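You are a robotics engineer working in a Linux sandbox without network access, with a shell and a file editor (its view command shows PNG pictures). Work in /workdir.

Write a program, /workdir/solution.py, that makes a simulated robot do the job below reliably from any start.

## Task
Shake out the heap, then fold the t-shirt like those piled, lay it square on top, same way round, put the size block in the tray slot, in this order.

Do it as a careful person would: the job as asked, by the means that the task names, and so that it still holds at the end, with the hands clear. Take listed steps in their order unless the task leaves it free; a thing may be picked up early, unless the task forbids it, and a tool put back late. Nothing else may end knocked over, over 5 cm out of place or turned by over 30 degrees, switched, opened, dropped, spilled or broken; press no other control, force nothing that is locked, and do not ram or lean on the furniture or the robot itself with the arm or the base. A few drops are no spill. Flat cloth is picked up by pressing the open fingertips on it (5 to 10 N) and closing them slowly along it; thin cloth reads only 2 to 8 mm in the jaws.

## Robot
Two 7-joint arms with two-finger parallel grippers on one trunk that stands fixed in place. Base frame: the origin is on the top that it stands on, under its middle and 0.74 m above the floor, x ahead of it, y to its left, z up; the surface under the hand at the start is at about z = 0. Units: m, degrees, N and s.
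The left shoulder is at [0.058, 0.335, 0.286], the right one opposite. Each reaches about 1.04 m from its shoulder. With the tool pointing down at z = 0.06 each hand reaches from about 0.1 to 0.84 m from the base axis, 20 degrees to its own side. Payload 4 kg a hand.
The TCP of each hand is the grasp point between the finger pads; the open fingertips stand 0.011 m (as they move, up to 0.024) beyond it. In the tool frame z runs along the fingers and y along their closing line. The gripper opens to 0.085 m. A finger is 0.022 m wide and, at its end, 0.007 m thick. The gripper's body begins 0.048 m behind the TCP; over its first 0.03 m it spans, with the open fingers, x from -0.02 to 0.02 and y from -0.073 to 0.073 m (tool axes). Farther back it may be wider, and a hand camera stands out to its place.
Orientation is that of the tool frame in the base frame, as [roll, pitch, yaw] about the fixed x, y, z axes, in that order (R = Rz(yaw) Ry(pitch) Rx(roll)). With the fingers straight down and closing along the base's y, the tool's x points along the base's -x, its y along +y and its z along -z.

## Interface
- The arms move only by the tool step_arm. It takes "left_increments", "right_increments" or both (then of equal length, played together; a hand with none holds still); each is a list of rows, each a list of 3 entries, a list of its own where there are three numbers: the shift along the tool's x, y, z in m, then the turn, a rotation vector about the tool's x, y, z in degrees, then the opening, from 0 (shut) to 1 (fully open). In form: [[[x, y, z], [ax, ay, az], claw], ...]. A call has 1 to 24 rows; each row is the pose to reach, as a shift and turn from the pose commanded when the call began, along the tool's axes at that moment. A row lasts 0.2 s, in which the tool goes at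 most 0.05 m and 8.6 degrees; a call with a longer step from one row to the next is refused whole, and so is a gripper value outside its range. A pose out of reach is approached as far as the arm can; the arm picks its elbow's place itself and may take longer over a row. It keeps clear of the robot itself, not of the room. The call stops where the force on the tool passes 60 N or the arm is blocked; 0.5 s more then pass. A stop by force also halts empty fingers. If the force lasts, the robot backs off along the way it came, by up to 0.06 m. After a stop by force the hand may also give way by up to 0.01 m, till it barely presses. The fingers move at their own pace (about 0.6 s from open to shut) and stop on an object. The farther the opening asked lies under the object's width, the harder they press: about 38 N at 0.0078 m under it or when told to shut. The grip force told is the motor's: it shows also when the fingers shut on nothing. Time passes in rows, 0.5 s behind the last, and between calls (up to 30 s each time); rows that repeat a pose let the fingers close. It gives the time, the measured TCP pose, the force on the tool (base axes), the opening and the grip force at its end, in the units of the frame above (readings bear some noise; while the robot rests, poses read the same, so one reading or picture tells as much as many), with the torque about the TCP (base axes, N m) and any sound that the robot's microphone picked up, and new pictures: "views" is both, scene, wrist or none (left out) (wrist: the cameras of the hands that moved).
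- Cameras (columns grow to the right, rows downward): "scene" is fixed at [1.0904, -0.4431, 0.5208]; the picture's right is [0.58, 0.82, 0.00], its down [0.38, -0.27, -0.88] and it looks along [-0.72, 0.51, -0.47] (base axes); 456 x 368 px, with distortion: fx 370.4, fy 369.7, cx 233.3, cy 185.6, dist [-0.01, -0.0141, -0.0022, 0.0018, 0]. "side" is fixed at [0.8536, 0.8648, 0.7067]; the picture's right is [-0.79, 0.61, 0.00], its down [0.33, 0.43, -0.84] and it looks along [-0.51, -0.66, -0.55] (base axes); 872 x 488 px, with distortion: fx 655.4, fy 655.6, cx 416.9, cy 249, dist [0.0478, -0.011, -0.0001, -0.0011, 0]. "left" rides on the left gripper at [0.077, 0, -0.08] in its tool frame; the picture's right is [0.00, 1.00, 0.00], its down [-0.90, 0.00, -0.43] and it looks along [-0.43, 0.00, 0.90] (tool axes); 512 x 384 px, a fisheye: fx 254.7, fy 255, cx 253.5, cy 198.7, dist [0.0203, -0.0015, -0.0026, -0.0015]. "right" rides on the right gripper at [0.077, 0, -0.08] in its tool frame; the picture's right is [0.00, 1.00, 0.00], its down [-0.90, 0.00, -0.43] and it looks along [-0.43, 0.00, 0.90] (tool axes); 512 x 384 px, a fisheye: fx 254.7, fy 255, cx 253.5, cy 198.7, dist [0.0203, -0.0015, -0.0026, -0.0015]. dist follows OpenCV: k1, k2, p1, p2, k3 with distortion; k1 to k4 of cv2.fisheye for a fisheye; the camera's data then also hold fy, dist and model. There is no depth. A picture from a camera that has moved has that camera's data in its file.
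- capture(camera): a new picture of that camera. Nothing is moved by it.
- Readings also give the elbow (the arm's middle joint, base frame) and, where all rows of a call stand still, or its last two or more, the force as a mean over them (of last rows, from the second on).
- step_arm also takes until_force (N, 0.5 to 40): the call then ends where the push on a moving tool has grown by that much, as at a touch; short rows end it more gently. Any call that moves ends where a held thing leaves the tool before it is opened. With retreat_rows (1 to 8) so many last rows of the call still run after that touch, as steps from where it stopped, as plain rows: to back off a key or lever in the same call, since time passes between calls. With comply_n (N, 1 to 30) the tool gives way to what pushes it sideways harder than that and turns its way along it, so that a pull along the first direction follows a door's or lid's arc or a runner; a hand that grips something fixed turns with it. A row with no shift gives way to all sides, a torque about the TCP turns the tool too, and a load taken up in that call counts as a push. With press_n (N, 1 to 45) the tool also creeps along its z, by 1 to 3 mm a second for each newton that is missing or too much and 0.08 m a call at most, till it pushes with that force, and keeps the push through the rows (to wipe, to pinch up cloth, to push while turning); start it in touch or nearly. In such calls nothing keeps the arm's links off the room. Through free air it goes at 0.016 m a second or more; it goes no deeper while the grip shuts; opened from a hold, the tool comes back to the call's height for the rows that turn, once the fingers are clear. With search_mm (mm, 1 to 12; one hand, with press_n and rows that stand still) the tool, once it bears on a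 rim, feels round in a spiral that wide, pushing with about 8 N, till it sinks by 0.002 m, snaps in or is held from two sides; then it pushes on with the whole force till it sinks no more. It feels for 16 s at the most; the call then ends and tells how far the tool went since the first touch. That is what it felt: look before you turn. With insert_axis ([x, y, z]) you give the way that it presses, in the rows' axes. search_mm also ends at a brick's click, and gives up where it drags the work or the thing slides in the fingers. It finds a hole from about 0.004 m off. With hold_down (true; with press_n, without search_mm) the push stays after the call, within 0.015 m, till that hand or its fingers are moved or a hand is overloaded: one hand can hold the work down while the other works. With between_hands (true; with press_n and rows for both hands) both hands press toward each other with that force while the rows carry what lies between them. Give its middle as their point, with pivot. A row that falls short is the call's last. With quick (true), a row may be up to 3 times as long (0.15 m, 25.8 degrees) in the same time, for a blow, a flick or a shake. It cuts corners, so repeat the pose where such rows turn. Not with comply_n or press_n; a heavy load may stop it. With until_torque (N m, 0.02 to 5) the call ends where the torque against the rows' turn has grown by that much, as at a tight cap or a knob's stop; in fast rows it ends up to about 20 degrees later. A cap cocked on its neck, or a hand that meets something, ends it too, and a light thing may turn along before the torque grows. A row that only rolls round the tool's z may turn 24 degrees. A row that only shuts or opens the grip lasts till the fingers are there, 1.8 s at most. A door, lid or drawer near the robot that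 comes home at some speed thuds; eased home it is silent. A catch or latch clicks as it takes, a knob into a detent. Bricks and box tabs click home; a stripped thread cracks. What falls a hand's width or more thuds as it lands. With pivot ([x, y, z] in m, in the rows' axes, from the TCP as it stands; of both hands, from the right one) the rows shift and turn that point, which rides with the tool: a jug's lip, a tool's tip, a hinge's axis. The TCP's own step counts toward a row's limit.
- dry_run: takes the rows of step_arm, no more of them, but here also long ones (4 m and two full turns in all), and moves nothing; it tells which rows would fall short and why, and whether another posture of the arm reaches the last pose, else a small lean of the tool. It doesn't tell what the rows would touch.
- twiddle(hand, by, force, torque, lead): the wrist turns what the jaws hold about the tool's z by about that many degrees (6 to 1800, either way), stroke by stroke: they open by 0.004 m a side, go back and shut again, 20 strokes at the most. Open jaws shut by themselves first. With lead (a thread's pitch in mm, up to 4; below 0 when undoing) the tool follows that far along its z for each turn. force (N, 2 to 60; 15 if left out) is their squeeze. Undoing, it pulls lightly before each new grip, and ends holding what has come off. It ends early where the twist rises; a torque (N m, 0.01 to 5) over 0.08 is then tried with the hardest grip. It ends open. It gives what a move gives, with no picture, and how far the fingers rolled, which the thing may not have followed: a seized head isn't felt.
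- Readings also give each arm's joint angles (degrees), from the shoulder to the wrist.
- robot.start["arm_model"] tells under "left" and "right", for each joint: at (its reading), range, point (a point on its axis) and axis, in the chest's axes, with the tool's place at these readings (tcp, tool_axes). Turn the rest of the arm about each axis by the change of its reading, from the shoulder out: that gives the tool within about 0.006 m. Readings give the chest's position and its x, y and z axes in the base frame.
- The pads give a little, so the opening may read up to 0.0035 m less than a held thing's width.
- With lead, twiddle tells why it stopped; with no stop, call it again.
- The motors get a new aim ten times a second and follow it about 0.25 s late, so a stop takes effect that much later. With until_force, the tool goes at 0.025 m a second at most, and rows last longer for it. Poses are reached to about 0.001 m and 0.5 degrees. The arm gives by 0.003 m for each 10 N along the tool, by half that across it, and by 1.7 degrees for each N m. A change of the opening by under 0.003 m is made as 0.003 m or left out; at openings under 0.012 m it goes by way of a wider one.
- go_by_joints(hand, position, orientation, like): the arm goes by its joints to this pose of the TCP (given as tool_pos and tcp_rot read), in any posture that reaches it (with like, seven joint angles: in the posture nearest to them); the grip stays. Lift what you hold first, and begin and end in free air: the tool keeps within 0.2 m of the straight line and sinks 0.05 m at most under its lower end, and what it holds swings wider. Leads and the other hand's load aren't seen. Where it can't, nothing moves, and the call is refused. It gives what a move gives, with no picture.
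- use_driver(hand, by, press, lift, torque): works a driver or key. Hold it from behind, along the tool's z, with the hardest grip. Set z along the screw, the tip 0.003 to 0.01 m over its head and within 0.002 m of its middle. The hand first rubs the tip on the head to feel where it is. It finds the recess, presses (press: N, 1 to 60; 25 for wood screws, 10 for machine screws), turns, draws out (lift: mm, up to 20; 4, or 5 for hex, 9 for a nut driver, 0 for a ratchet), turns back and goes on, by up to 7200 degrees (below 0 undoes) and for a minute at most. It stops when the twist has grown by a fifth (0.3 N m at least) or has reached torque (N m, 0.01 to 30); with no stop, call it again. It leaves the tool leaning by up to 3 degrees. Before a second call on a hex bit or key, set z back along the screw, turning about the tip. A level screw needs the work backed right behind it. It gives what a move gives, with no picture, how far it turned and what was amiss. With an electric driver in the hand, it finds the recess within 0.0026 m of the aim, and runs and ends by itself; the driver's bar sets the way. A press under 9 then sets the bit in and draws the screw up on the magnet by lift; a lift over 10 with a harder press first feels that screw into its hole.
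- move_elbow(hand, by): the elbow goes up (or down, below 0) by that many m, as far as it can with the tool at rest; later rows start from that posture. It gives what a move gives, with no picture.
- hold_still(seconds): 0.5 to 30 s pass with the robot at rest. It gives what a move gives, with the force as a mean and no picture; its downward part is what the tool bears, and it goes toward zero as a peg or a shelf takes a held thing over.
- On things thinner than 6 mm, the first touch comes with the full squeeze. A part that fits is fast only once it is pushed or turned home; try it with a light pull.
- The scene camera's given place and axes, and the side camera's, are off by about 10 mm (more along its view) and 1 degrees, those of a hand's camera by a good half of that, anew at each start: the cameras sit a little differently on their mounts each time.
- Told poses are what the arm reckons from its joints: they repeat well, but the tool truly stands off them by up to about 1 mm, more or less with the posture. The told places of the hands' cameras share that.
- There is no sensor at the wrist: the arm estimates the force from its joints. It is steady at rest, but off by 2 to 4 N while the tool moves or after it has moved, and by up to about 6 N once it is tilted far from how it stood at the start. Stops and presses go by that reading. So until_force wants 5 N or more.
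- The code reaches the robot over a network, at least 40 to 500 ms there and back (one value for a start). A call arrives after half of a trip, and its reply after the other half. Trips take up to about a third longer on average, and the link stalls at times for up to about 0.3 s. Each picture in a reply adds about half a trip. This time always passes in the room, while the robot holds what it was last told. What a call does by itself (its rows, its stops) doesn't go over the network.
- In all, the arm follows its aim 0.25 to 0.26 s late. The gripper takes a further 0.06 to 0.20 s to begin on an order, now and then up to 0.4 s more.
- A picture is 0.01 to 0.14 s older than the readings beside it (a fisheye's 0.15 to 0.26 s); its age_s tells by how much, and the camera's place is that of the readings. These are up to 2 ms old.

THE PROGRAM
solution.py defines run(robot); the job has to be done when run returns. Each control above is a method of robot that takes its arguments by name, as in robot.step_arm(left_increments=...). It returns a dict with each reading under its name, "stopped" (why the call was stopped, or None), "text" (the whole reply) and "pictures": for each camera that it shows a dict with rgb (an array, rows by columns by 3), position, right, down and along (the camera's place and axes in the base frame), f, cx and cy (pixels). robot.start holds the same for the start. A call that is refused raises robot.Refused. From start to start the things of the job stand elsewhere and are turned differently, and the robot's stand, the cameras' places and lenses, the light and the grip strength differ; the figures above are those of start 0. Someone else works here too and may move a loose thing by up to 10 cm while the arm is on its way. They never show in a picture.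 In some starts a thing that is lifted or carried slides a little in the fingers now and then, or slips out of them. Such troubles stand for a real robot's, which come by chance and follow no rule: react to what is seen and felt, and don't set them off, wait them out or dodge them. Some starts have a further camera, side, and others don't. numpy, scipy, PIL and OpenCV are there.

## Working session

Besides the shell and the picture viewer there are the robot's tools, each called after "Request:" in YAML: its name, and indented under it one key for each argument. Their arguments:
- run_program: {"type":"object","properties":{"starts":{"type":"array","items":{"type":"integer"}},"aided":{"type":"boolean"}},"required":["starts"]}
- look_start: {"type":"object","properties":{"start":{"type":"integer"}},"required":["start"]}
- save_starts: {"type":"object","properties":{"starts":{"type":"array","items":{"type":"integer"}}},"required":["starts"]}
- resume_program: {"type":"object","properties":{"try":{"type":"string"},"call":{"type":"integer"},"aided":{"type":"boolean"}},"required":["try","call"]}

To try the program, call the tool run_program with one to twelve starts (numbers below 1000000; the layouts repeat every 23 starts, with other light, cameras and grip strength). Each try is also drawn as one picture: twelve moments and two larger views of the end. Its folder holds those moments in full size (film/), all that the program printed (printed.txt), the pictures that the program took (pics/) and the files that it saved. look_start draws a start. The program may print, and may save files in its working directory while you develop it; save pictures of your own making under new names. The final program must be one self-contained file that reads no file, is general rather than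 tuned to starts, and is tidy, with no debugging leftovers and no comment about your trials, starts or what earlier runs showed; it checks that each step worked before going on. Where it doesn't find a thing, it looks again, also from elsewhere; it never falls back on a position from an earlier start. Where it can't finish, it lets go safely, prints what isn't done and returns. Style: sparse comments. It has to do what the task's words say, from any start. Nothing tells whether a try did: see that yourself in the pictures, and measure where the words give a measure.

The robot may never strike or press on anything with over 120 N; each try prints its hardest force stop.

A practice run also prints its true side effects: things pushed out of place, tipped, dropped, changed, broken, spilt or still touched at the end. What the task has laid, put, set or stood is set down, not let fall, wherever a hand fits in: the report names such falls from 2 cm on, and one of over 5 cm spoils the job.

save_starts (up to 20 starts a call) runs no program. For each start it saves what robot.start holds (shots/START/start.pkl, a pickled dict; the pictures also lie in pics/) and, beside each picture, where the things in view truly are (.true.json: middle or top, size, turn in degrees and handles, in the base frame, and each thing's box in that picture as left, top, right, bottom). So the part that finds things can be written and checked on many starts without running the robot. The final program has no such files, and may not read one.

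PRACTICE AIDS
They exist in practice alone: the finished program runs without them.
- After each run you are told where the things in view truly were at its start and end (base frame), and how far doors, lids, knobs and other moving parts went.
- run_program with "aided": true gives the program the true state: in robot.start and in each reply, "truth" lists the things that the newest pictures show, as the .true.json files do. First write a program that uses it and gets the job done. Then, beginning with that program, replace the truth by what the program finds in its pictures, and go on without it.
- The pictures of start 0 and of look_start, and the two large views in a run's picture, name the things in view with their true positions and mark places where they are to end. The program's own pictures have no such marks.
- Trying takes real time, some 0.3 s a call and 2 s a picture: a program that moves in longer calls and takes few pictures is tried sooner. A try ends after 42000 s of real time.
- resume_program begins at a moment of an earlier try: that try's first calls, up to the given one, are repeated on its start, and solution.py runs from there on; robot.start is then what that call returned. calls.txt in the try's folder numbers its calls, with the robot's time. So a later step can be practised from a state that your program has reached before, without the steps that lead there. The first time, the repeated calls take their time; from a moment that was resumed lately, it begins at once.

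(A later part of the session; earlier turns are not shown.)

```bash
cd /workdir; cat src/h_block.py src/i_run.py; cat dev/un.py; ls runs runs/017*
```

```text
# ---------------------------------------------------------------- the size block

class BlockWork:
    GRIP_Z = 0.0105  # the fingertips stay above the slot's rim
    LOW, HIGH = 0.038, 0.11  # heights of the block's underside that clear the tray and the pile

    def __init__(self, cell):
        self.cell, self.arms = cell, cell.arms
        self.floor = 0.0

    def slot(self):
        return self.cell.tray.moved(SLOT_OFFSET, turn=90)

    def spot(self, view, around, reach):
        """The block on the table, or on the tray or the pile if it has fallen there."""
        cell = self.cell
        for guess in np.arange(0, 0.11, 0.025):
            block, floor = find_block(view, around, reach, guess)
            if block:
                on_tray = box_distance(cell.tray.local(block.origin), TRAY_HALF) < 0.012
                floor = max(floor, SLOT_Z) if on_tray else 0.0
                block = find_block(view, around, reach, floor)[0]
            if block:
                cell.block, self.floor = block, floor
                return block
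        return None

    def find(self):
        cell = self.cell
        places = [(cell.block.origin, 0.3, 0)] if cell.block else []
        places += [(cell.tray.world((-0.2, 0)), 0.45, turn) for turn in (0, 70)]
        places += [(cell.tray.origin, 0.5, -60), (np.array([0.42, 0.1]), 0.5, 0), (np.array([0.25, -0.1]), 0.45, -70)]
        for xy, distance, turn in places:
            if self.spot(cell.look("right", xy, distance, turn), xy, distance):
                return cell.block
        raise Trouble("the size block was not found")

    def grip_pose(self, block):
        """The pose for gripping the block across, from which the slot can be reached too."""
        slot, best = self.slot(), []
        for shift in (0.0, 0.015, -0.015):
            for half_turn in (0, 180):
                turn = nearest(slot.angle - block.angle, 0, 180)
                turn -= half_turn * np.sign(turn)
                stages = [{"right": np.r_[block.world((shift, 0)), self.floor + self.GRIP_Z, 0]},
                          {"right": np.r_[slot.world((shift, 0)), self.GRIP_Z, turn]}]
                poses, cost = self.arms.choose(stages, {"right": block.angle + 90}, yaws=180)
                best.append((cost + 60 * abs(shift), poses["right"], turn))
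        _, pose, turn = min(best, key=lambda option: option[0])
        pose[2] += 0.011 * np.sin(np.radians(norm(pose[4:6])))
        pose[6] = 0.62
        return pose, turn

    def pick_up(self, block):
        """Gives the gripping pose, the block's frame at that moment and the turn to the slot."""
        for _ in range(3):
            pose, turn = self.grip_pose(block)
            above = back_off(pose, 0.06)
            self.arms.move(2, right=[at(above[:2], self.floor + 0.16, above[3], above[6], above[4:6]), above, at()])
            seen = self.spot(self.cell.snap("right"), block.origin, 0.17) or block
            still = norm(seen.origin - block.origin) < 0.008 and abs(nearest(seen.angle - block.angle, 0, 180)) < 6
            block = seen
            if still:
                pose, turn = self.grip_pose(block)
                if not self.arms.move(right=[back_off(pose, 0.03)]) or not self.arms.move(right=pose, until_force=10):
                    return None
                self.arms.move(right=[at(claw=0.2), at()])
                return (self.arms.pose("right"), block, turn) if self.gripped() else None
        return None

    def gripped(self):
        return abs(self.arms.width("right") - BLOCK[1]) < 0.006

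    def beside_tray(self, along):
        """A place on the tray's free side."""
        tray = self.cell.tray
        return tray.world((along, np.sign(tray.local(SHOULDER["left"])[1]) * (TRAY_HALF[1] + 0.06)))

    def set_down(self, grip, block, turn):
        """Carry the block low round the pile and lower it into the slot or, failing that, onto the table."""
        cell, arms, slot = self.cell, self.arms, self.slot()
        held, under = Frame(grip[:2], grip[3]), grip[2] - self.floor
        turned = Frame(np.zeros(2), nearest(slot.angle, grip[3] + turn, 180))
        offset, lean = held.local(block.origin) * (1, 0), turned.world(held.local(grip[:2] + grip[4:6]))

        def over(place, z):
            return at(place - turned.world(offset), under + z, turned.angle, None, lean)

        out = self.beside_tray(cell.tray.local(grip[:2])[0])
        crosses_pile = box_distance(cell.pile.local(np.linspace(grip[:2], out, 20)), cell.pile_size / 2).min() < 0.03
        z = under + (self.HIGH if crosses_pile else self.LOW)
        arrived = (arms.move(right=[at(z=z, lean=grip[4:6]), at(out, z, lean=grip[4:6]), over(self.beside_tray(SLOT_OFFSET), self.LOW)])
                   and arms.move(0.6, right=[over(slot.origin, self.LOW), at()]))
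        for across in (0.0, 0.003, -0.003):
            if not arrived or not self.gripped():
                break
            pose, aim = arms.pose("right"), slot.world((0, across))
            end = block_end(cell.snap("right"), Frame(pose[:2], pose[3]), pose[2] - under + BLOCK[2])
            if end:
                offset = np.array([BLOCK[0] / 2 - end, 0])
            arms.move(right=over(aim, 0.024))
            arms.move(0.25, right=over(aim, SLOT_Z - 0.003), until_force=6)
            if arms.pose("right")[2] < under + SLOT_Z + 0.005:
                return
            arms.move(right=[over(aim, self.LOW), at()])
        if self.gripped():
            spare = self.beside_tray(0.05)
            arms.move(right=[at(z=under + self.HIGH, lean=arms.pose("right")[4:6]), over(spare, self.HIGH), over(spare, 0.02)])
            arms.move(0.25, right=over(spare, -0.002), until_force=6)

    def let_go(self):
        pose = self.arms.pose("right")
        self.arms.move(right=[at(z=pose[2] + 0.003, claw=0.52, lean=pose[4:6]), at()])
        self.arms.move(right=[at(z=pose[2] + 0.04, lean=pose[4:6]), at(z=0.16, lean=pose[4:6])])

    def is_home(self):
        slot = self.slot()
        view = self.cell.look("right", slot.origin, 0.3)
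        if not self.cell.refresh_tray(view):
            self.cell.look_at_pile()
        block = find_block(view, slot.origin, 0.2, SLOT_Z)[0]
        self.cell.block = block or self.cell.block
        corners = block and self.slot().local(block.world(BLOCK[:2] / 2 * [(1, 1), (1, -1), (-1, 1), (-1, -1)]))
        return bool(block) and (np.abs(corners) < (0.057, 0.024)).all()

    def run(self):
        cell = self.cell
        self.arms.boxes = FIXED + [(cell.pile, cell.pile_size / 2, PILE_Z + 0.03)]
        for _ in range(6):
            held = self.pick_up(self.find())
            if held:
                self.set_down(*held)
            self.let_go()
            if held and self.is_home():
                return
            cell.look_at_pile()
        raise Trouble("the size block is not in the slot")



# ---------------------------------------------------------------- the job

def stack_shirt(cell):
    """Shake out, fold and stack the shirt, starting over where a step fails; says whether it lies neatly."""
    spreading, folding = Spreading(cell), Folding(cell)
    while True:
        try:
            folding.stack(folding.fold_sides(*spreading.run(folding.fetch())))
            neat = folding.is_neat()
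            if neat or cell.arms.state["t"] > PATIENCE:
                return neat
            print("Starting over: the shirt does not lie neatly on the pile.")
            folding.take_off()
        except Trouble as trouble:
            folding.put_down()
            if cell.arms.state["t"] > PATIENCE:
                raise
            print(f"Starting over: {trouble}.")


def run(robot):
    cell = Cell(robot)
    to_do = ["folding the shirt and laying it on the pile", "putting the size block in the slot"]
    try:
        cell.survey()
        if not stack_shirt(cell):
            print("Not done: the shirt is on the pile, but not neatly.")
        del to_do[0]
        BlockWork(cell).run()
    except Trouble as trouble:
        print(f"Not done: {'; '.join(to_do)} ({trouble}).")
    cell.clear_hands()
"""Replays the pictures of an unaided run."""
from src import *
import types,os
def pics(run,cam=None):
    return [f for f in sorted(glob.glob(f'/workdir/runs/{run}/pics/*.png')) if not os.path.basename(f).startswith('000') and (cam is None or f.endswith(cam+'.png'))]
def replay(run):
    R=pics(run,'right'); L=pics(run,'left')
    views=[View(load(f)) for f in R[2:5]]
    tray=fit_tray(views,rough_tray(views[:1])[0],mount_slack=1); mount=views[0].mount
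    num=lambda f:int(os.path.basename(f)[:3])
    before=[f for f in R if num(f)<num(L[-1])][-1]; after=[f for f in R if num(f)>num(L[-1])]
    c=types.SimpleNamespace(tray=tray,arms=None)
    c.look=lambda *a:View(load(before),mount); Cell.look_at_pile(c)
    c.look=lambda *a:View(load(after[0]),mount); c.refresh_tray=lambda v:Cell.refresh_tray(c,v)
    return c,mount,after
def aligned(v,frame,half=(0.19,0.14),z=0.058,step=0.0008):
    a=np.arange(-half[0],half[0],step); b=np.arange(-half[1],half[1],step)
    class G: xy=frame.world(np.stack(np.meshgrid(a,b,indexing='ij'),-1))
    im=bgr(v.plan(G,z,v.picture['rgb'])).copy()
    im=np.clip(im*(220/np.percentile(im[...,2],90)),0,255).astype(np.uint8)
    return im,lambda p:(int((p[1]+half[1])/step),int((p[0]+half[0])/step))
if __name__=='__main__':
    ims=[];lab=[]
    for k in sys.argv[2:]:
        run=f'{sys.argv[1]}_start{k}'; c,mount,after=replay(run)
        def tr(f,e,a):
            if f.f_code.co_name!='is_neat': return None
            if e=='return': L=f.f_locals; print(k,a,'overhang',np.round(L['overhang']*1000).ravel(),'size',np.round((L['high']-L['low'])*1000),'pile',np.round(c.pile_size*1000),'fill',round(L['fill'],3),'collar',round(L['collar'],4))
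            return tr
        F=Folding(c); sys.settrace(tr); F.is_neat(); sys.settrace(None)
        im,px=aligned(c.look(),c.pile.moved(0.005),half=(0.15,0.13))
        cv2.rectangle(im,px((-0.1145,-0.0945)),px((0.1145,0.0945)),(255,255,255),1); cv2.line(im,px((0.06,0)),px((0.15,0)),(255,255,255),1)
        ims.append(im); lab.append(k)
    grid(ims,6,320,labels=lab)
runs:
003_start0
004_start0
004_start12
004_start13
004_start23
005_start0
005_start1
005_start12
005_start13
005_start15
005_start17
005_start2
005_start22
005_start6
005_start7
005_start8
005_start9
006_start1
007_start8
008_start6
008_start9
009_start1
009_start12
009_start13
009_start15
009_start16
009_start19
009_start20
009_start21
009_start22
009_start6
009_start7
009_start9
010_start0
010_start1
010_start12
010_start13
010_start15
010_start17
010_start19
010_start2
010_start22
010_start5
010_start7
010_start9
011_start0
011_start1
011_start12
011_start13
011_start15
011_start17
011_start19
011_start2
011_start22
011_start5
011_start7
011_start9
012_start0
012_start1
012_start12
012_start13
012_start15
012_start17
012_start19
012_start2
012_start22
012_start5
012_start7
012_start9
013_start47
013_start49
013_start50
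013_start52
013_start54
013_start56
013_start57
013_start60
013_start62
013_start64
013_start66
013_start67
014_start24
014_start25
014_start26
014_start27
014_start28
014_start29
014_start30
014_start31
014_start32
014_start33
014_start34
014_start35
015_start24
015_start25
015_start26
015_start27
015_start28
015_start29
015_start30
015_start31
015_start32
015_start33
015_start34
015_start35
016_start0
016_start13
016_start15
016_start16
016_start19
016_start22
016_start3
016_start36
016_start37
016_start39
016_start5
016_start9
017_start69
017_start71
017_start74
017_start76
017_start78
017_start81
017_start82
017_start84
017_start85
017_start86
017_start88
017_start91

runs/017_start69:
calls.txt
film
film.png
pics
printed.txt
solution.py

runs/017_start71:
calls.txt
film
film.png
pics
printed.txt
solution.py

runs/017_start74:
calls.txt
film
film.png
pics
printed.txt
solution.py

runs/017_start76:
calls.txt
film
film.png
pics
printed.txt
solution.py

runs/017_start78:
calls.txt
film
film.png
pics
printed.txt
solution.py

runs/017_start81:
calls.txt
film
film.png
pics
printed.txt
solution.py

runs/017_start82:
calls.txt
film
film.png
pics
printed.txt
solution.py

runs/017_start84:
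calls.txt
film
film.png
pics
printed.txt
solution.py

runs/017_start85:
calls.txt
film
film.png
pics
printed.txt
solution.py

runs/017_start86:
calls.txt
film
film.png
pics
printed.txt
solution.py

runs/017_start88:
calls.txt
film
film.png
pics
printed.txt
solution.py

runs/017_start91:
calls.txt
film
film.png
pics
printed.txt
solution.py
```

```bash
cd /workdir; python dev/un.py 017 69 71 74 76 81 82 84 85 86 88 91; for k in 76 88; do cat runs/017_start$k/printed.txt; ls runs/017_start$k/pics | tr '\n' ' '; echo; done; cat dev/src.py dev/grid.py dev/util.py
```

```text
69 True overhang [ 3. -1.  5.  4.] size [228. 182.] pile [220. 178.] fill 0.923 collar 0.0247
71 True overhang [ 4. -3.  0.  4.] size [225. 179.] pile [220. 178.] fill 0.925 collar 0.0213
74 True overhang [2. 3. 6. 2.] size [229. 185.] pile [221. 179.] fill 0.919 collar 0.0207
76 True overhang [-2.  3. 10. -3.] size [228. 178.] pile [220. 178.] fill 0.941 collar 0.0254
81 True overhang [ 4.  3. -2. -3.] size [223. 180.] pile [221. 179.] fill 0.934 collar 0.0273
82 True overhang [-1. -4.  9. 15.] size [228. 190.] pile [220. 180.] fill 0.886 collar 0.0222
84 True overhang [ 6.  5.  8. 13.] size [233. 198.] pile [218. 180.] fill 0.879 collar 0.0183
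85 True overhang [ 3.  1.  9. 15.] size [230. 196.] pile [218. 179.] fill 0.904 collar 0.0131
86 True overhang [ 3. -2.  3.  3.] size [227. 178.] pile [221. 177.] fill 0.918 collar 0.0229
88 True overhang [5. 3. 9. 2.] size [231. 186.] pile [218. 180.] fill 0.907 collar 0.0193
91 True overhang [-4.  3. 10.  1.] size [227. 184.] pile [221. 180.] fill 0.925 collar 0.0215
Starting over: the shirt does not lie neatly on the pile.
Starting over: the pinch caught no cloth.
000_left.json 000_left.png 000_right.json 000_right.png 000_scene.json 000_scene.png 000_side.json 000_side.png 006_left.json 006_left.png 007_right.json 007_right.png 009_left.json 009_left.png 010_right.json 010_right.png 013_right.json 013_right.png 015_right.json 015_right.png 018_right.json 018_right.png 020_left.json 020_left.png 023_right.json 023_right.png 025_left.json 025_left.png 027_left.json 027_left.png 034_right.json 034_right.png 044_left.json 044_left.png 056_left.json 056_left.png 059_left.json 059_left.png 071_left.json 071_left.png 073_left.json 073_left.png 085_right.json 085_right.png 087_left.json 087_left.png 099_right.json 099_right.png 106_left.json 106_left.png 109_left.json 109_left.png 113_left.json 113_left.png 121_right.json 121_right.png 130_left.json 130_left.png 141_left.json 141_left.png 149_right.json 149_right.png 157_left.json 157_left.png 167_left.json 167_left.png 169_left.json 169_left.png 177_left.json 177_left.png 188_left.json 188_left.png 190_left.json 190_left.png 200_left.json 200_left.png 202_left.json 202_left.png 212_right.json 212_right.png 215_left.json 215_left.png 225_right.json 225_right.png 227_right.json 227_right.png 229_right.json 229_right.png 235_right.json 235_right.png 242_right.json 242_right.png 
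Starting over: the shirt does not lie neatly on the pile.
Starting over: the shirt could not be laid flat.
000_left.json 000_left.png 000_right.json 000_right.png 000_scene.json 000_scene.png 000_side.json 000_side.png 006_left.json 006_left.png 007_right.json 007_right.png 009_left.json 009_left.png 010_right.json 010_right.png 013_right.json 013_right.png 015_right.json 015_right.png 018_right.json 018_right.png 020_left.json 020_left.png 023_right.json 023_right.png 025_left.json 025_left.png 027_left.json 027_left.png 034_right.json 034_right.png 044_left.json 044_left.png 056_left.json 056_left.png 059_left.json 059_left.png 070_left.json 070_left.png 073_left.json 073_left.png 084_right.json 084_right.png 087_left.json 087_left.png 098_right.json 098_right.png 110_left.json 110_left.png 112_left.json 112_left.png 117_left.json 117_left.png 124_right.json 124_right.png 132_left.json 132_left.png 142_left.json 142_left.png 149_right.json 149_right.png 157_left.json 157_left.png 167_left.json 167_left.png 174_right.json 174_right.png 182_left.json 182_left.png 192_left.json 192_left.png 198_right.json 198_right.png 206_left.json 206_left.png 216_left.json 216_left.png 220_left.json 220_left.png 222_left.json 222_left.png 228_right.json 228_right.png 236_left.json 236_left.png 246_left.json 246_left.png 252_right.json 252_right.png 260_left.json 260_left.png 270_left.json 270_left.png 272_left.json 272_left.png 282_left.json 282_left.png 284_left.json 284_left.png 294_right.json 294_right.png 296_left.json 296_left.png 306_right.json 306_right.png 308_right.json 308_right.png 310_right.json 310_right.png 316_right.json 316_right.png 322_right.json 322_right.png 
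from util import *
import lib2 as S
exec(''.join(open(f).read() for f in sorted(glob.glob('/workdir/src/[a-i]_*.py'))))
np.set_printoptions(precision=3,suppress=True,linewidth=200)
def shots(run): return pickle.load(open(glob.glob(f'/workdir/runs/{run}')[0]+'/shots.pkl','rb'))
import sys,cv2,numpy as np
def grid(files,cols,w,out='out/v.png',labels=None):
    ims=[]
    for i,f in enumerate(files):
        im=cv2.imread(f) if isinstance(f,str) else f
        if im is None: im=np.zeros((10,13,3),np.uint8)
        im=cv2.resize(im,(w,int(round(w*im.shape[0]/im.shape[1]))),interpolation=cv2.INTER_AREA if im.shape[1]>w else cv2.INTER_CUBIC)
        t=labels[i] if labels else (f.replace('runs/','').replace('/pics/',' ').replace('start','s').replace('.png','') if isinstance(f,str) else '')
        cv2.putText(im,t,(3,14),0,0.45,(0,0,0),3);cv2.putText(im,t,(3,14),0,0.45,(0,255,255),1)
        ims.append(im)
    rows=[]
    for k in range(0,len(ims),cols):
        r=ims[k:k+cols]; h=max(i.shape[0] for i in r)
        R=np.zeros((h,w*cols,3),np.uint8)
        for j,i in enumerate(r): R[:i.shape[0],j*w:(j+1)*w]=i
        rows.append(R)
    cv2.imwrite(out,np.vstack(rows))
if __name__=='__main__': grid(sys.argv[3:],int(sys.argv[1]),int(sys.argv[2]))
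import sys,json,pickle,glob,numpy as np,cv2
sys.path[:0]=['/workdir','/workdir/dev']
from grid import grid
def load(f):
    p=json.load(open(f.replace('.png','.json')))
    p={k:(np.array(v) if isinstance(v,list) else v) for k,v in p.items()}
    p['rgb']=cv2.imread(f)[:,:,::-1].copy(); return p
def bgr(im): return np.clip(im,0,255).astype(np.uint8)[:,:,::-1].copy()
def outline(im,m,col=(255,0,0)):
    cs,_=cv2.findContours(m.astype(np.uint8),cv2.RETR_LIST,cv2.CHAIN_APPROX_NONE); cv2.drawContours(im,cs,-1,col,1); return im
```

View /workdir/out/v.png

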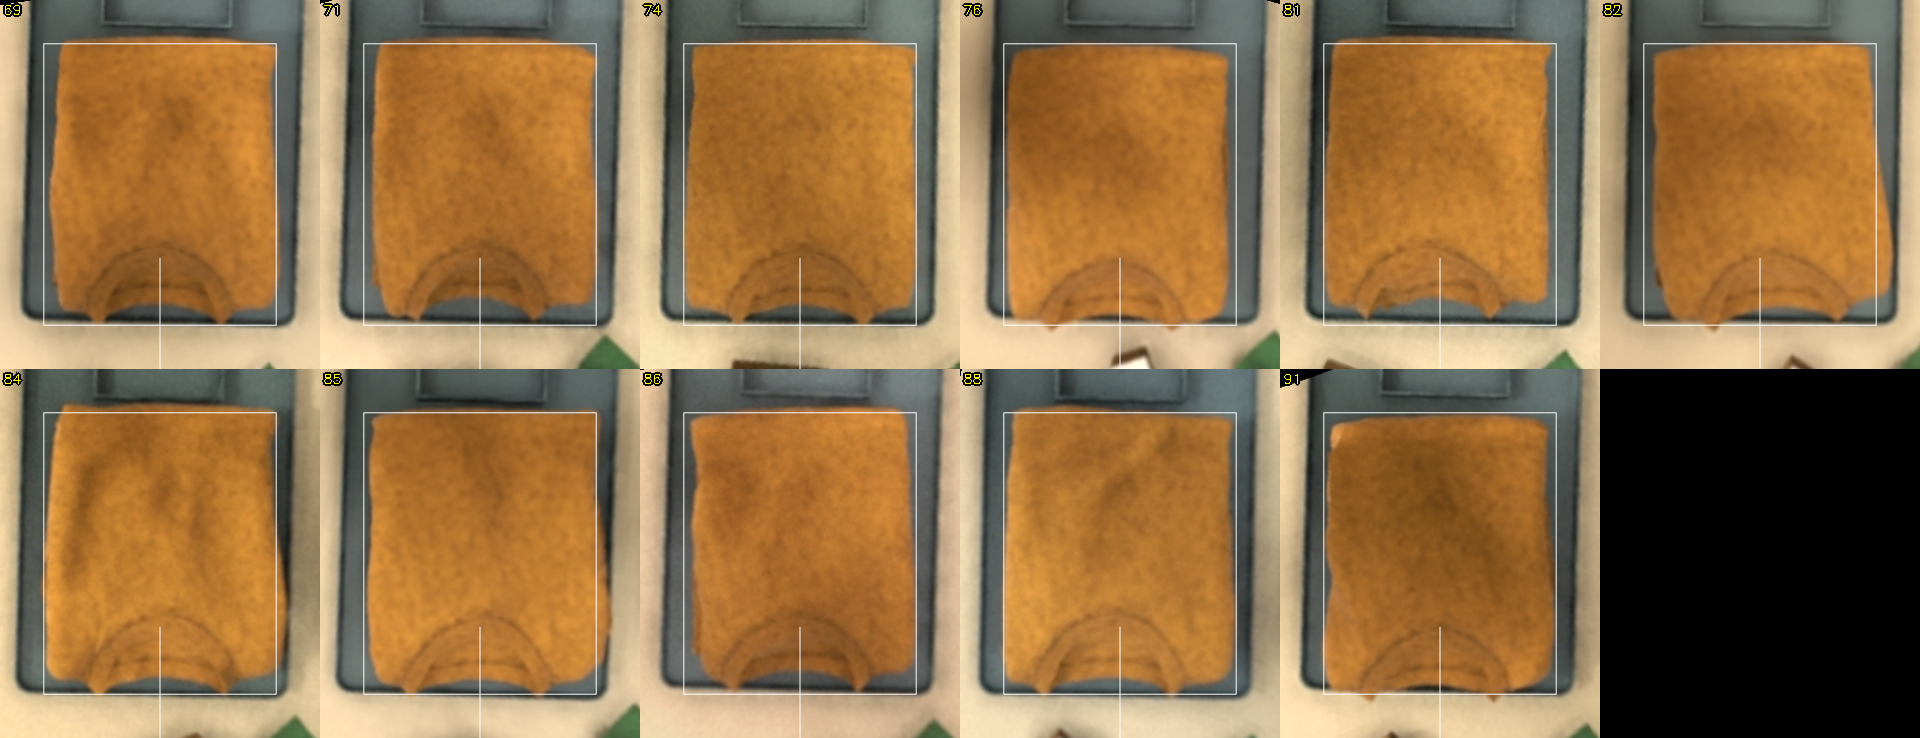

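```bash
cd /workdir; P=runs/017_start76/pics; Q=runs/017_start88/pics; python dev/grid.py 5 400 $P/071_left.png $P/085_right.png $P/087_left.png $P/099_right.png $P/106_left.png $P/109_left.png $P/113_left.png $P/121_right.png $P/130_left.png $P/141_left.png $Q/070_left.png $Q/084_right.png $Q/087_left.png $Q/098_right.png $Q/110_left.png $Q/112_left.png $Q/117_left.png $Q/132_left.png $Q/142_left.png $Q/157_left.png; sed -n 84,125p runs/017_start76/calls.txt | cut -c1-150
```

```text
84 205.7 s capture
85 207.6 s step_arm
86 210.3 s step_arm
87 212.9 s step_arm
88 213.1 s capture
89 214.3 s step_arm
90 215.9 s step_arm
91 217.0 s step_arm
92 220.5 s step_arm
93 222.3 s step_arm
94 225.7 s step_arm
95 225.9 s capture
96 228.4 s step_arm
97 229.3 s step_arm
98 233.2 s step_arm
99 236.3 s step_arm
100 239.4 s step_arm
101 244.0 s step_arm
102 244.2 s capture
103 247.0 s step_arm
104 247.9 s step_arm
105 256.2 s step_arm
106 258.9 s step_arm
107 263.5 s step_arm
108 267.4 s step_arm
109 270.4 s step_arm
110 273.0 s step_arm
111 273.2 s capture
112 274.8 s step_arm
113 276.5 s step_arm
114 277.5 s step_arm
115 286.0 s step_arm
116 287.7 s step_arm
117 290.6 s step_arm
118 290.8 s capture
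119 292.7 s step_arm
120 293.6 s step_arm
121 297.1 s step_arm
122 299.6 s step_arm
123 302.3 s step_arm
124 306.9 s step_arm
125 307.1 s capture
```

View /workdir/out/v.png

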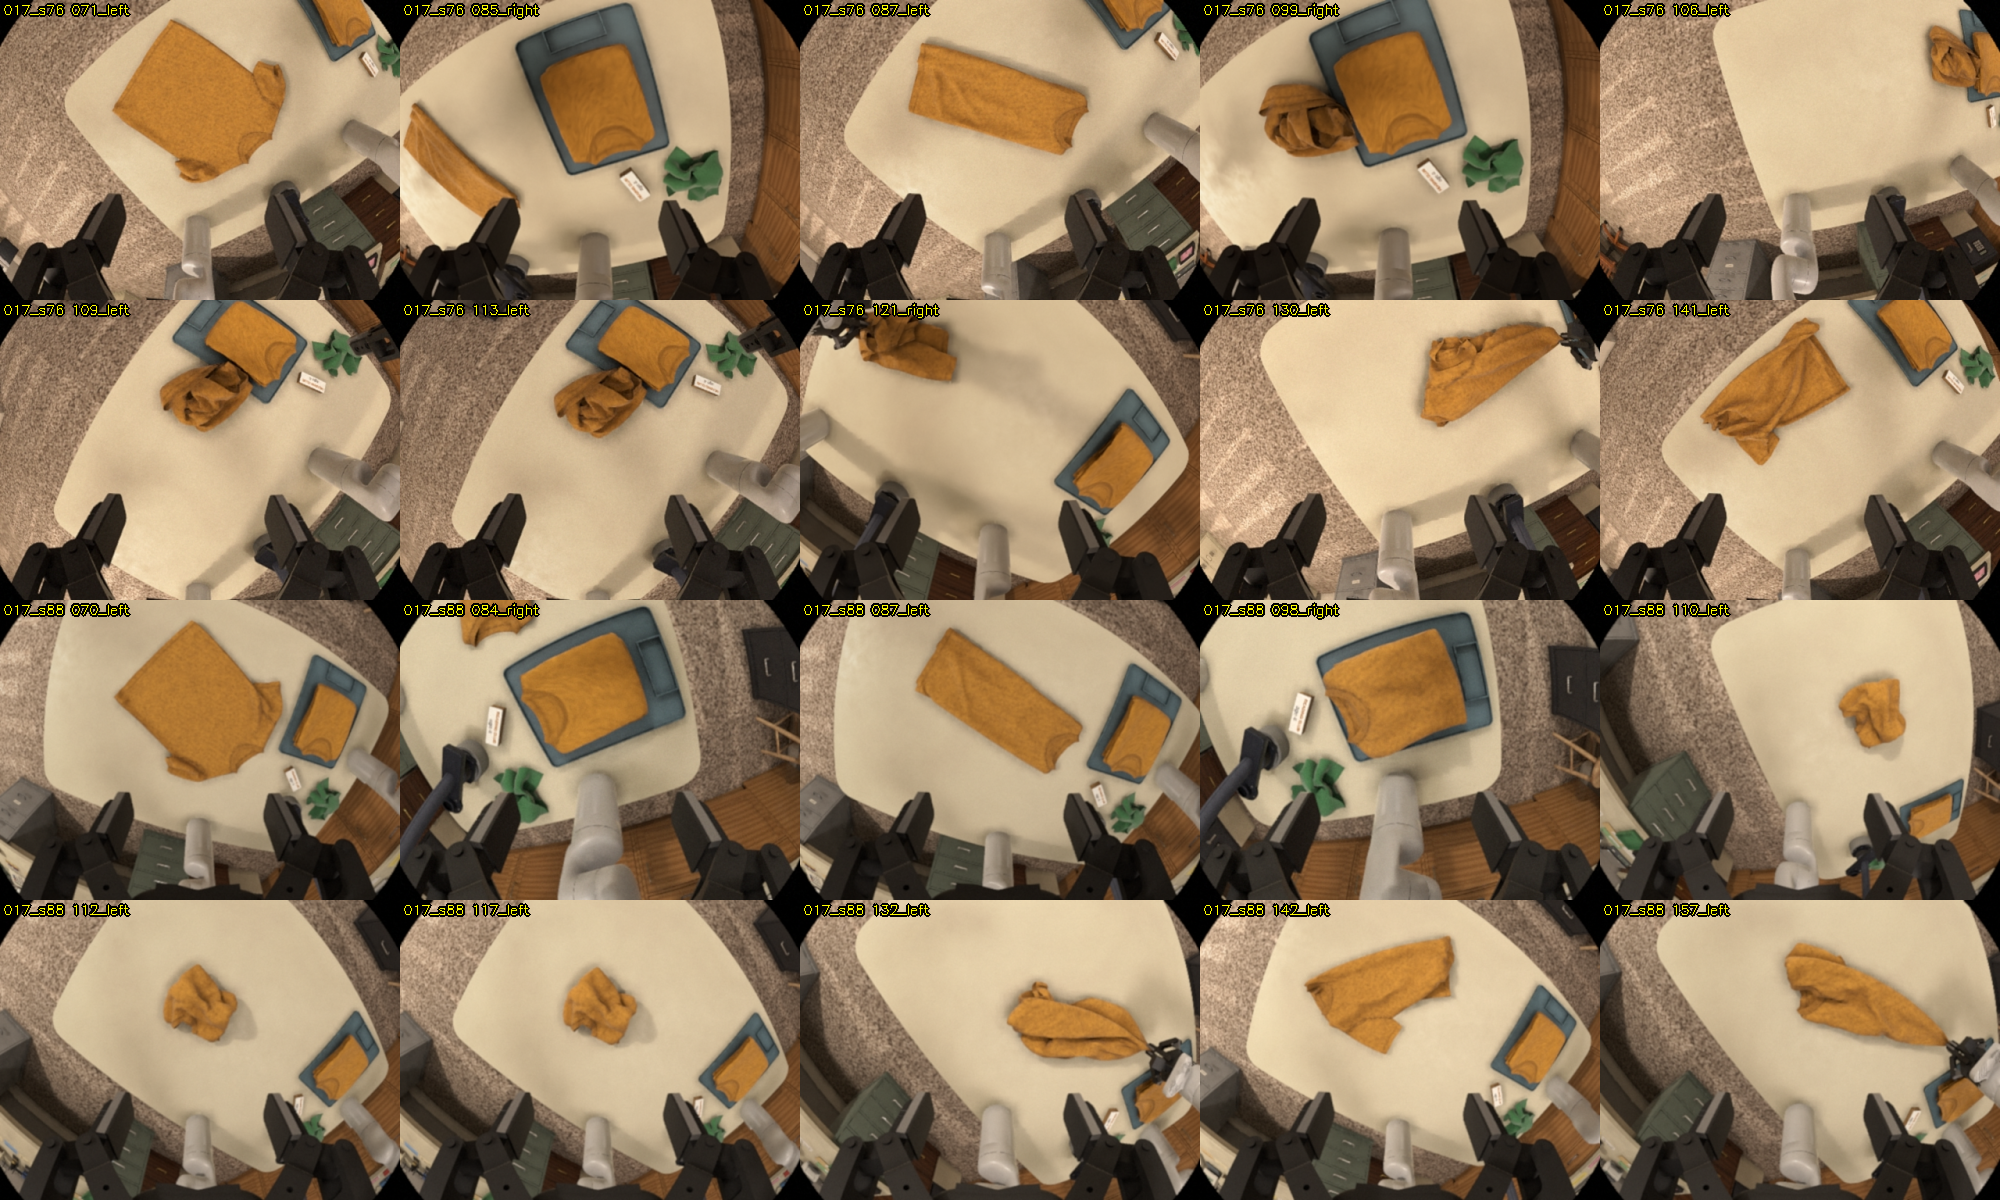

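```bash
cd /workdir; sed -n 62,86p runs/017_start76/calls.txt | cut -c1-150; echo; sed -n 62,86p runs/017_start69/calls.txt | cut -c1-150; ls runs/017_start76/film; cat runs/017_start76/pics/099_right.json | head -c 600
```

```text
62 149.3 s step_arm
63 152.2 s step_arm
64 155.8 s step_arm
65 155.9 s capture
66 159.9 s step_arm
67 160.1 s capture
68 164.3 s step_arm
69 165.4 s step_arm
70 173.7 s step_arm
71 176.2 s step_arm
72 179.8 s step_arm
73 182.9 s step_arm
74 185.6 s step_arm
75 190.8 s step_arm
76 190.9 s capture
77 193.3 s step_arm
78 194.9 s step_arm
79 197.6 s step_arm
80 200.7 s step_arm
81 203.0 s step_arm
82 203.2 s capture
83 205.5 s step_arm
84 205.7 s capture
85 207.6 s step_arm
86 210.3 s step_arm

62 153.3 s step_arm
63 155.5 s step_arm
64 158.6 s step_arm
65 158.7 s capture
66 162.0 s step_arm
67 162.1 s capture
68 166.1 s step_arm
69 167.7 s step_arm
70 176.1 s step_arm
71 178.6 s step_arm
72 181.2 s step_arm
73 184.2 s step_arm
74 186.8 s step_arm
75 190.9 s step_arm
76 191.0 s capture
77 193.5 s step_arm
78 193.6 s capture
79 196.1 s step_arm
80 196.2 s capture
81 197.3 s step_arm
82 199.1 s step_arm
83 200.5 s step_arm
84 204.6 s step_arm
85 206.9 s step_arm
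86 207.0 s capture
00_0s.png
01_28s.png
02_57s.png
03_79s.png
04_112s.png
05_144s.png
06_183s.png
07_229s.png
08_288s.png
09_345s.png
10_427s.png
11_509s.png
{"position": [0.5063, -0.474, 0.4189], "right": [-0.3051, -0.9523, 0.0032], "down": [-0.8592, 0.2768, 0.4302], "along": [-0.4106, 0.1284, -0.9027], "f": 254.7, "cx": 253.5, "cy": 198.7, "fy": 255.0, "dist": [0.0203, -0.0015, -0.0026, -0.0015], "model": "fisheye", "age_s": 0.205}
```

View /workdir/runs/017_start76/film.png

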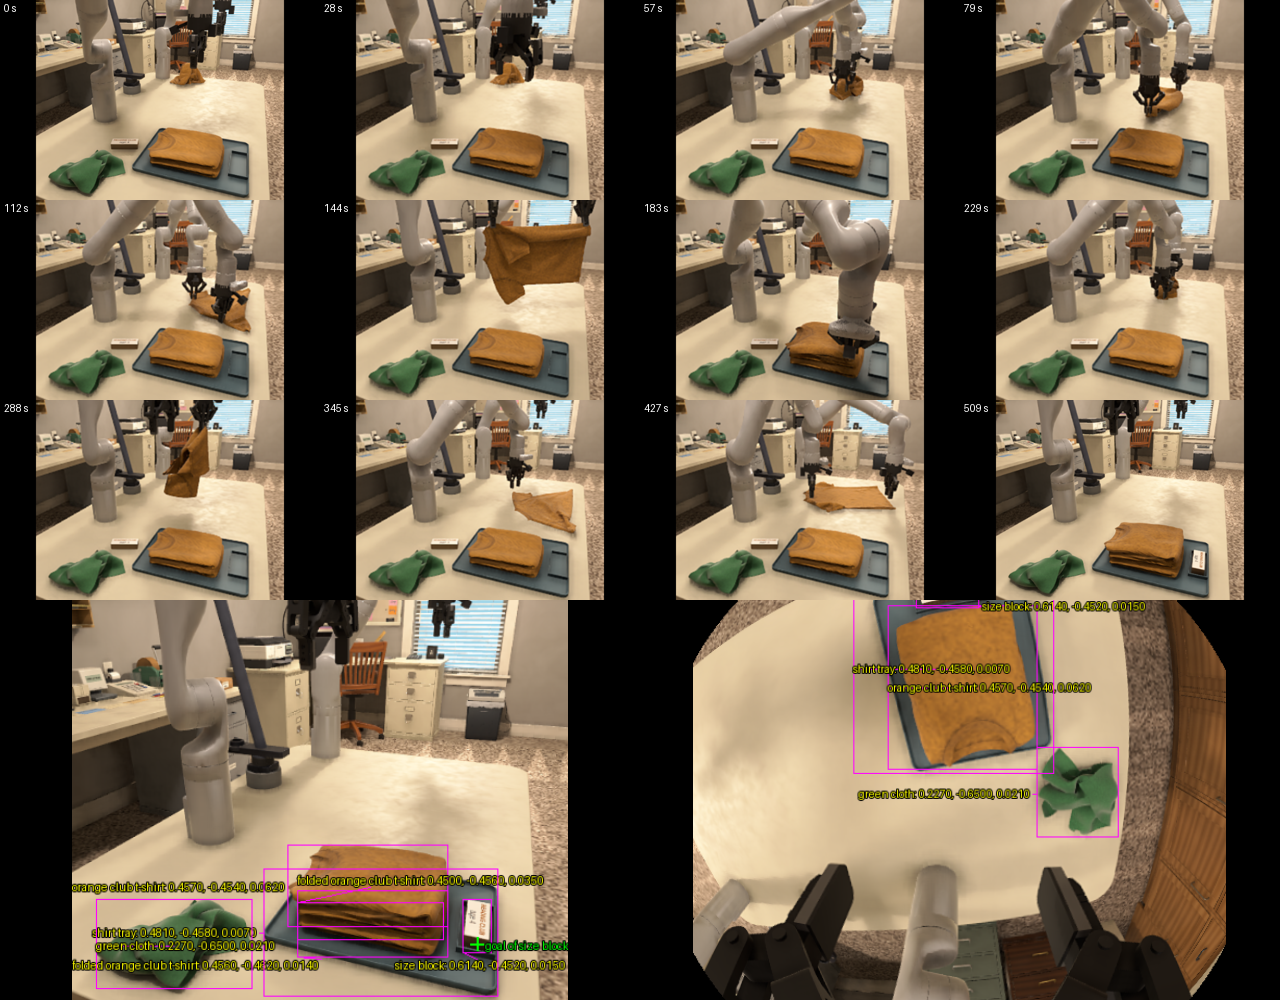

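```bash
cd /workdir; python dev/grid.py 2 900 runs/017_start76/film/06_183s.png runs/017_start76/pics/099_right.png runs/017_start88/pics/098_right.png runs/017_start88/pics/087_left.png; cat src/z_dev.py; cat src/x5.py; ls runs/012_start7 runs/014_start30
```

```text
# ======== practice harness ========
import time as _time, pickle as _pickle, sys as _sys, traceback as _tb
np.set_printoptions(precision=3, suppress=True, linewidth=200)
class Spy:
    def __init__(s, robot):
        s.robot=robot; s.start=robot.start; s.Refused=robot.Refused; s.r=robot.start
        s.f=open('log.txt','w'); s.n=0; s.t0=_time.time(); s.shots=[]; s.truth=robot.start.get('truth'); s.arms=None
    def who(s):
        f=_sys._getframe(2); names=[]
        while f and len(names)<3:
            if f.f_code.co_name not in('play','move','snap','<lambda>','<listcomp>','<genexpr>','call','run','main'): names.append(f.f_code.co_name)
            f=f.f_back
        return '<'.join(names[:2])
    def log(s,*a): print('[%d|%.1f|%.0f]'%(s.n,s.r['t'],_time.time()-s.t0),*a,file=s.f,flush=True)
    def __getattr__(s,name):
        def call(**kw):
            tag=s.who(); r=getattr(s.robot,name)(**kw); s.n+=1
            if name=='dry_run': return r
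            if r.get('truth') is not None and r.get('pictures'): s.truth=r['truth']
            if 't' in r: s.r=r
            if name=='capture':
                c=kw['camera']; s.shots.append(dict(tag=tag,cam=c,pic=r['pictures'][c],truth=s.truth,n=s.n,pair=s.arms.pair() if s.arms else None)); s.log('capture',c,tag,'#%d'%(len(s.shots)-1))
                return r
            rows=max(len(kw.get(h+'_increments',())) for h in HANDS)
            s.log(name if name!='step_arm' else '',tag,'(%d)'%rows,{k:v for k,v in kw.items() if k in('quick','press_n','until_force')} or '',(r['stopped'] or '')[:150],[l[:200] for l in r['text'].split('\n') if ':' not in l[:24] and 'allow a turn' not in l and not l.startswith('stopped')] or '')
            if s.arms:
                s.arms.state=r
                for h in HANDS:
                    if h+'_increments' in kw or kw.get('hand')==h:
                        print('      ',h[0],np.round(s.arms.pose(h),3).tolist(),'F',r[h+'_ft_force'],'w',r[h+'_gripper_width'],'j',np.round(r[h+'_joint angles']).astype(int).tolist(),file=s.f,flush=True)
            if name=='step_arm':
                for cam in s.watch(tag,kw):
                    try: q=s.robot.capture(camera=cam); s.n+=1
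                    except Exception: continue
                    if q.get('truth') is not None: s.truth=q['truth']
                    s.shots.append(dict(tag='w:'+tag,cam=cam,pic=q['pictures'][cam],truth=s.truth,n=s.n,pair=s.arms.pair())); s.log('watch',cam,'#%d'%(len(s.shots)-1))
                if _time.time()-s.t0>s.limit: s.limit=1e9; raise TimeoutError
            return r
        return call
    limit=1e9
    def watch(s,tag,kw): return ()
    def tell(s,tag=''):
        x=s.thing('orange club t-shirt'); s.log('TRUTH',tag,x and {k:v for k,v in x.items() if k not in('name','box')}); s.dump()
    def dump(s): _pickle.dump(s.shots,open('shots.pkl','wb'))
    def thing(s,name):
        for T in [x['truth'] for x in s.shots[::-1]]+[s.start.get('truth')]:
            for x in T or ():
                if x['name']==name: return x
def which(robot):
    p=robot.start['left_tool_pos']
    return min(STARTS,key=lambda k:np.abs(np.array(STARTS[k])-p).sum())
STARTS= {0: [0.4202, 0.6242, 0.3153], 1: [0.4425, 0.5938, 0.2784], 2: [0.4624, 0.5318, 0.3555], 3: [0.3779, 0.4682, 0.3587], 4: [0.4295, 0.618, 0.3079], 5: [0.3978, 0.504, 0.2855], 6: [0.4101, 0.2081, 0.3095], 7: [0.4567, 0.0523, 0.3743], 8: [0.4461, 0.4774, 0.3491], 9: [0.4457, 0.441, 0.2718], 10: [0.4974, 0.4381, 0.2675], 11: [0.3979, 0.4256, 0.3387], 12: [0.4529, 0.0787, 0.3181], 13: [0.5007, 0.2119, 0.2717], 14: [0.4436, 0.4398, 0.3303], 15: [0.4, 0.4824, 0.3402], 16: [0.3844, 0.4951, 0.3615], 17: [0.4144, 0.6281, 0.2821], 18: [0.3609, 0.4555, 0.3503], 19: [0.4901, 0.4232, 0.3024], 20: [0.3685, 0.5077, 0.3395], 21: [0.4018, 0.4884, 0.2966], 22: [0.4994, 0.5185, 0.3106], 23: [0.4718, 0.4886, 0.3033], 24: [0.4215, 0.6237, 0.2968], 25: [0.411, 0.4879, 0.2919], 26: [0.5025, 0.5768, 0.2779], 27: [0.4324, 0.4541, 0.3694],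 28: [0.451, 0.6019, 0.3016], 29: [0.4368, 0.1439, 0.3098], 30: [0.4565, 0.0513, 0.375], 31: [0.4295, 0.3334, 0.273], 32: [0.4598, 0.4262, 0.3708], 33: [0.4288, 0.4571, 0.3425], 34: [0.4906, 0.56, 0.3103], 35: [0.4522, 0.0832, 0.3242], 36: [0.457, 0.2947, 0.3615], 37: [0.523, 0.5482, 0.2676], 38: [0.4474, 0.4395, 0.3557], 39: [0.4003, 0.4823, 0.3202]}

DROPS=True
class Dropper(BlockWork):
    how=None
    def set_down(s,grip,block,turn):
        if s.how is None: return BlockWork.set_down(s,grip,block,turn)
        how,s.how=s.how,None; c=s.cell
        xy={0:c.pile.origin,1:c.pile.world((0.06,0.03)),2:c.tray.world((0.125,0.0)),3:c.pile.world((0.13,0)),4:c.pile.world((-0.07,-0.02)),5:grip[:2]}[how]
        s.arms.move(right=[back_off(grip,0.04),at(z=0.12 if how<2 or how==4 else 0.15,lean=grip[4:6]),at(xy,0.12 if how<2 or how==4 else 0.15,grip[3]+turn*(1 if how==2 else 0.5))])
        s.arms.move(right=[at(claw=0.52),at(),at()]); c.robot.capture(camera='right'); c.robot.log('DROPPED',how,c.robot.thing('size block'))
        return False
def run(robot):
    spy=Spy(robot); cell=Cell(spy); spy.arms=cell.arms; spy.limit=1500
    try:
        cell.survey(); spy.log('tray',cell.tray,'pile',cell.pile,cell.pile_size,'block',cell.block,'mount',cell.mount['right']*1000,cell.mount['left']*1000)
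        _pickle.dump((cell.table,cell.bare,tuple(cell.tray),tuple(cell.pile),cell.mount),open('maps.pkl','wb'))
        t=spy.thing('orange club t-shirt'); cloth=Folding(cell).fetch(); t=spy.thing('orange club t-shirt')
        print('heap miss',cloth.centre-t['centre'][:2])
        B=Dropper(cell)
        if DROPS: B.how=which(robot)%6
        B.run(); cell.clear_hands(); print('done',B.floor)
    except Exception:
        spy.log(_tb.format_exc()); print('EXC',_sys.exc_info()[1])
    spy.dump()
runs/012_start7:
calls.txt
film
film.png
log.txt
maps.pkl
pics
printed.txt
shots.pkl
solution.py

runs/014_start30:
calls.txt
film
film.png
log.txt
maps.pkl
pics
printed.txt
shots.pkl
solution.py
```

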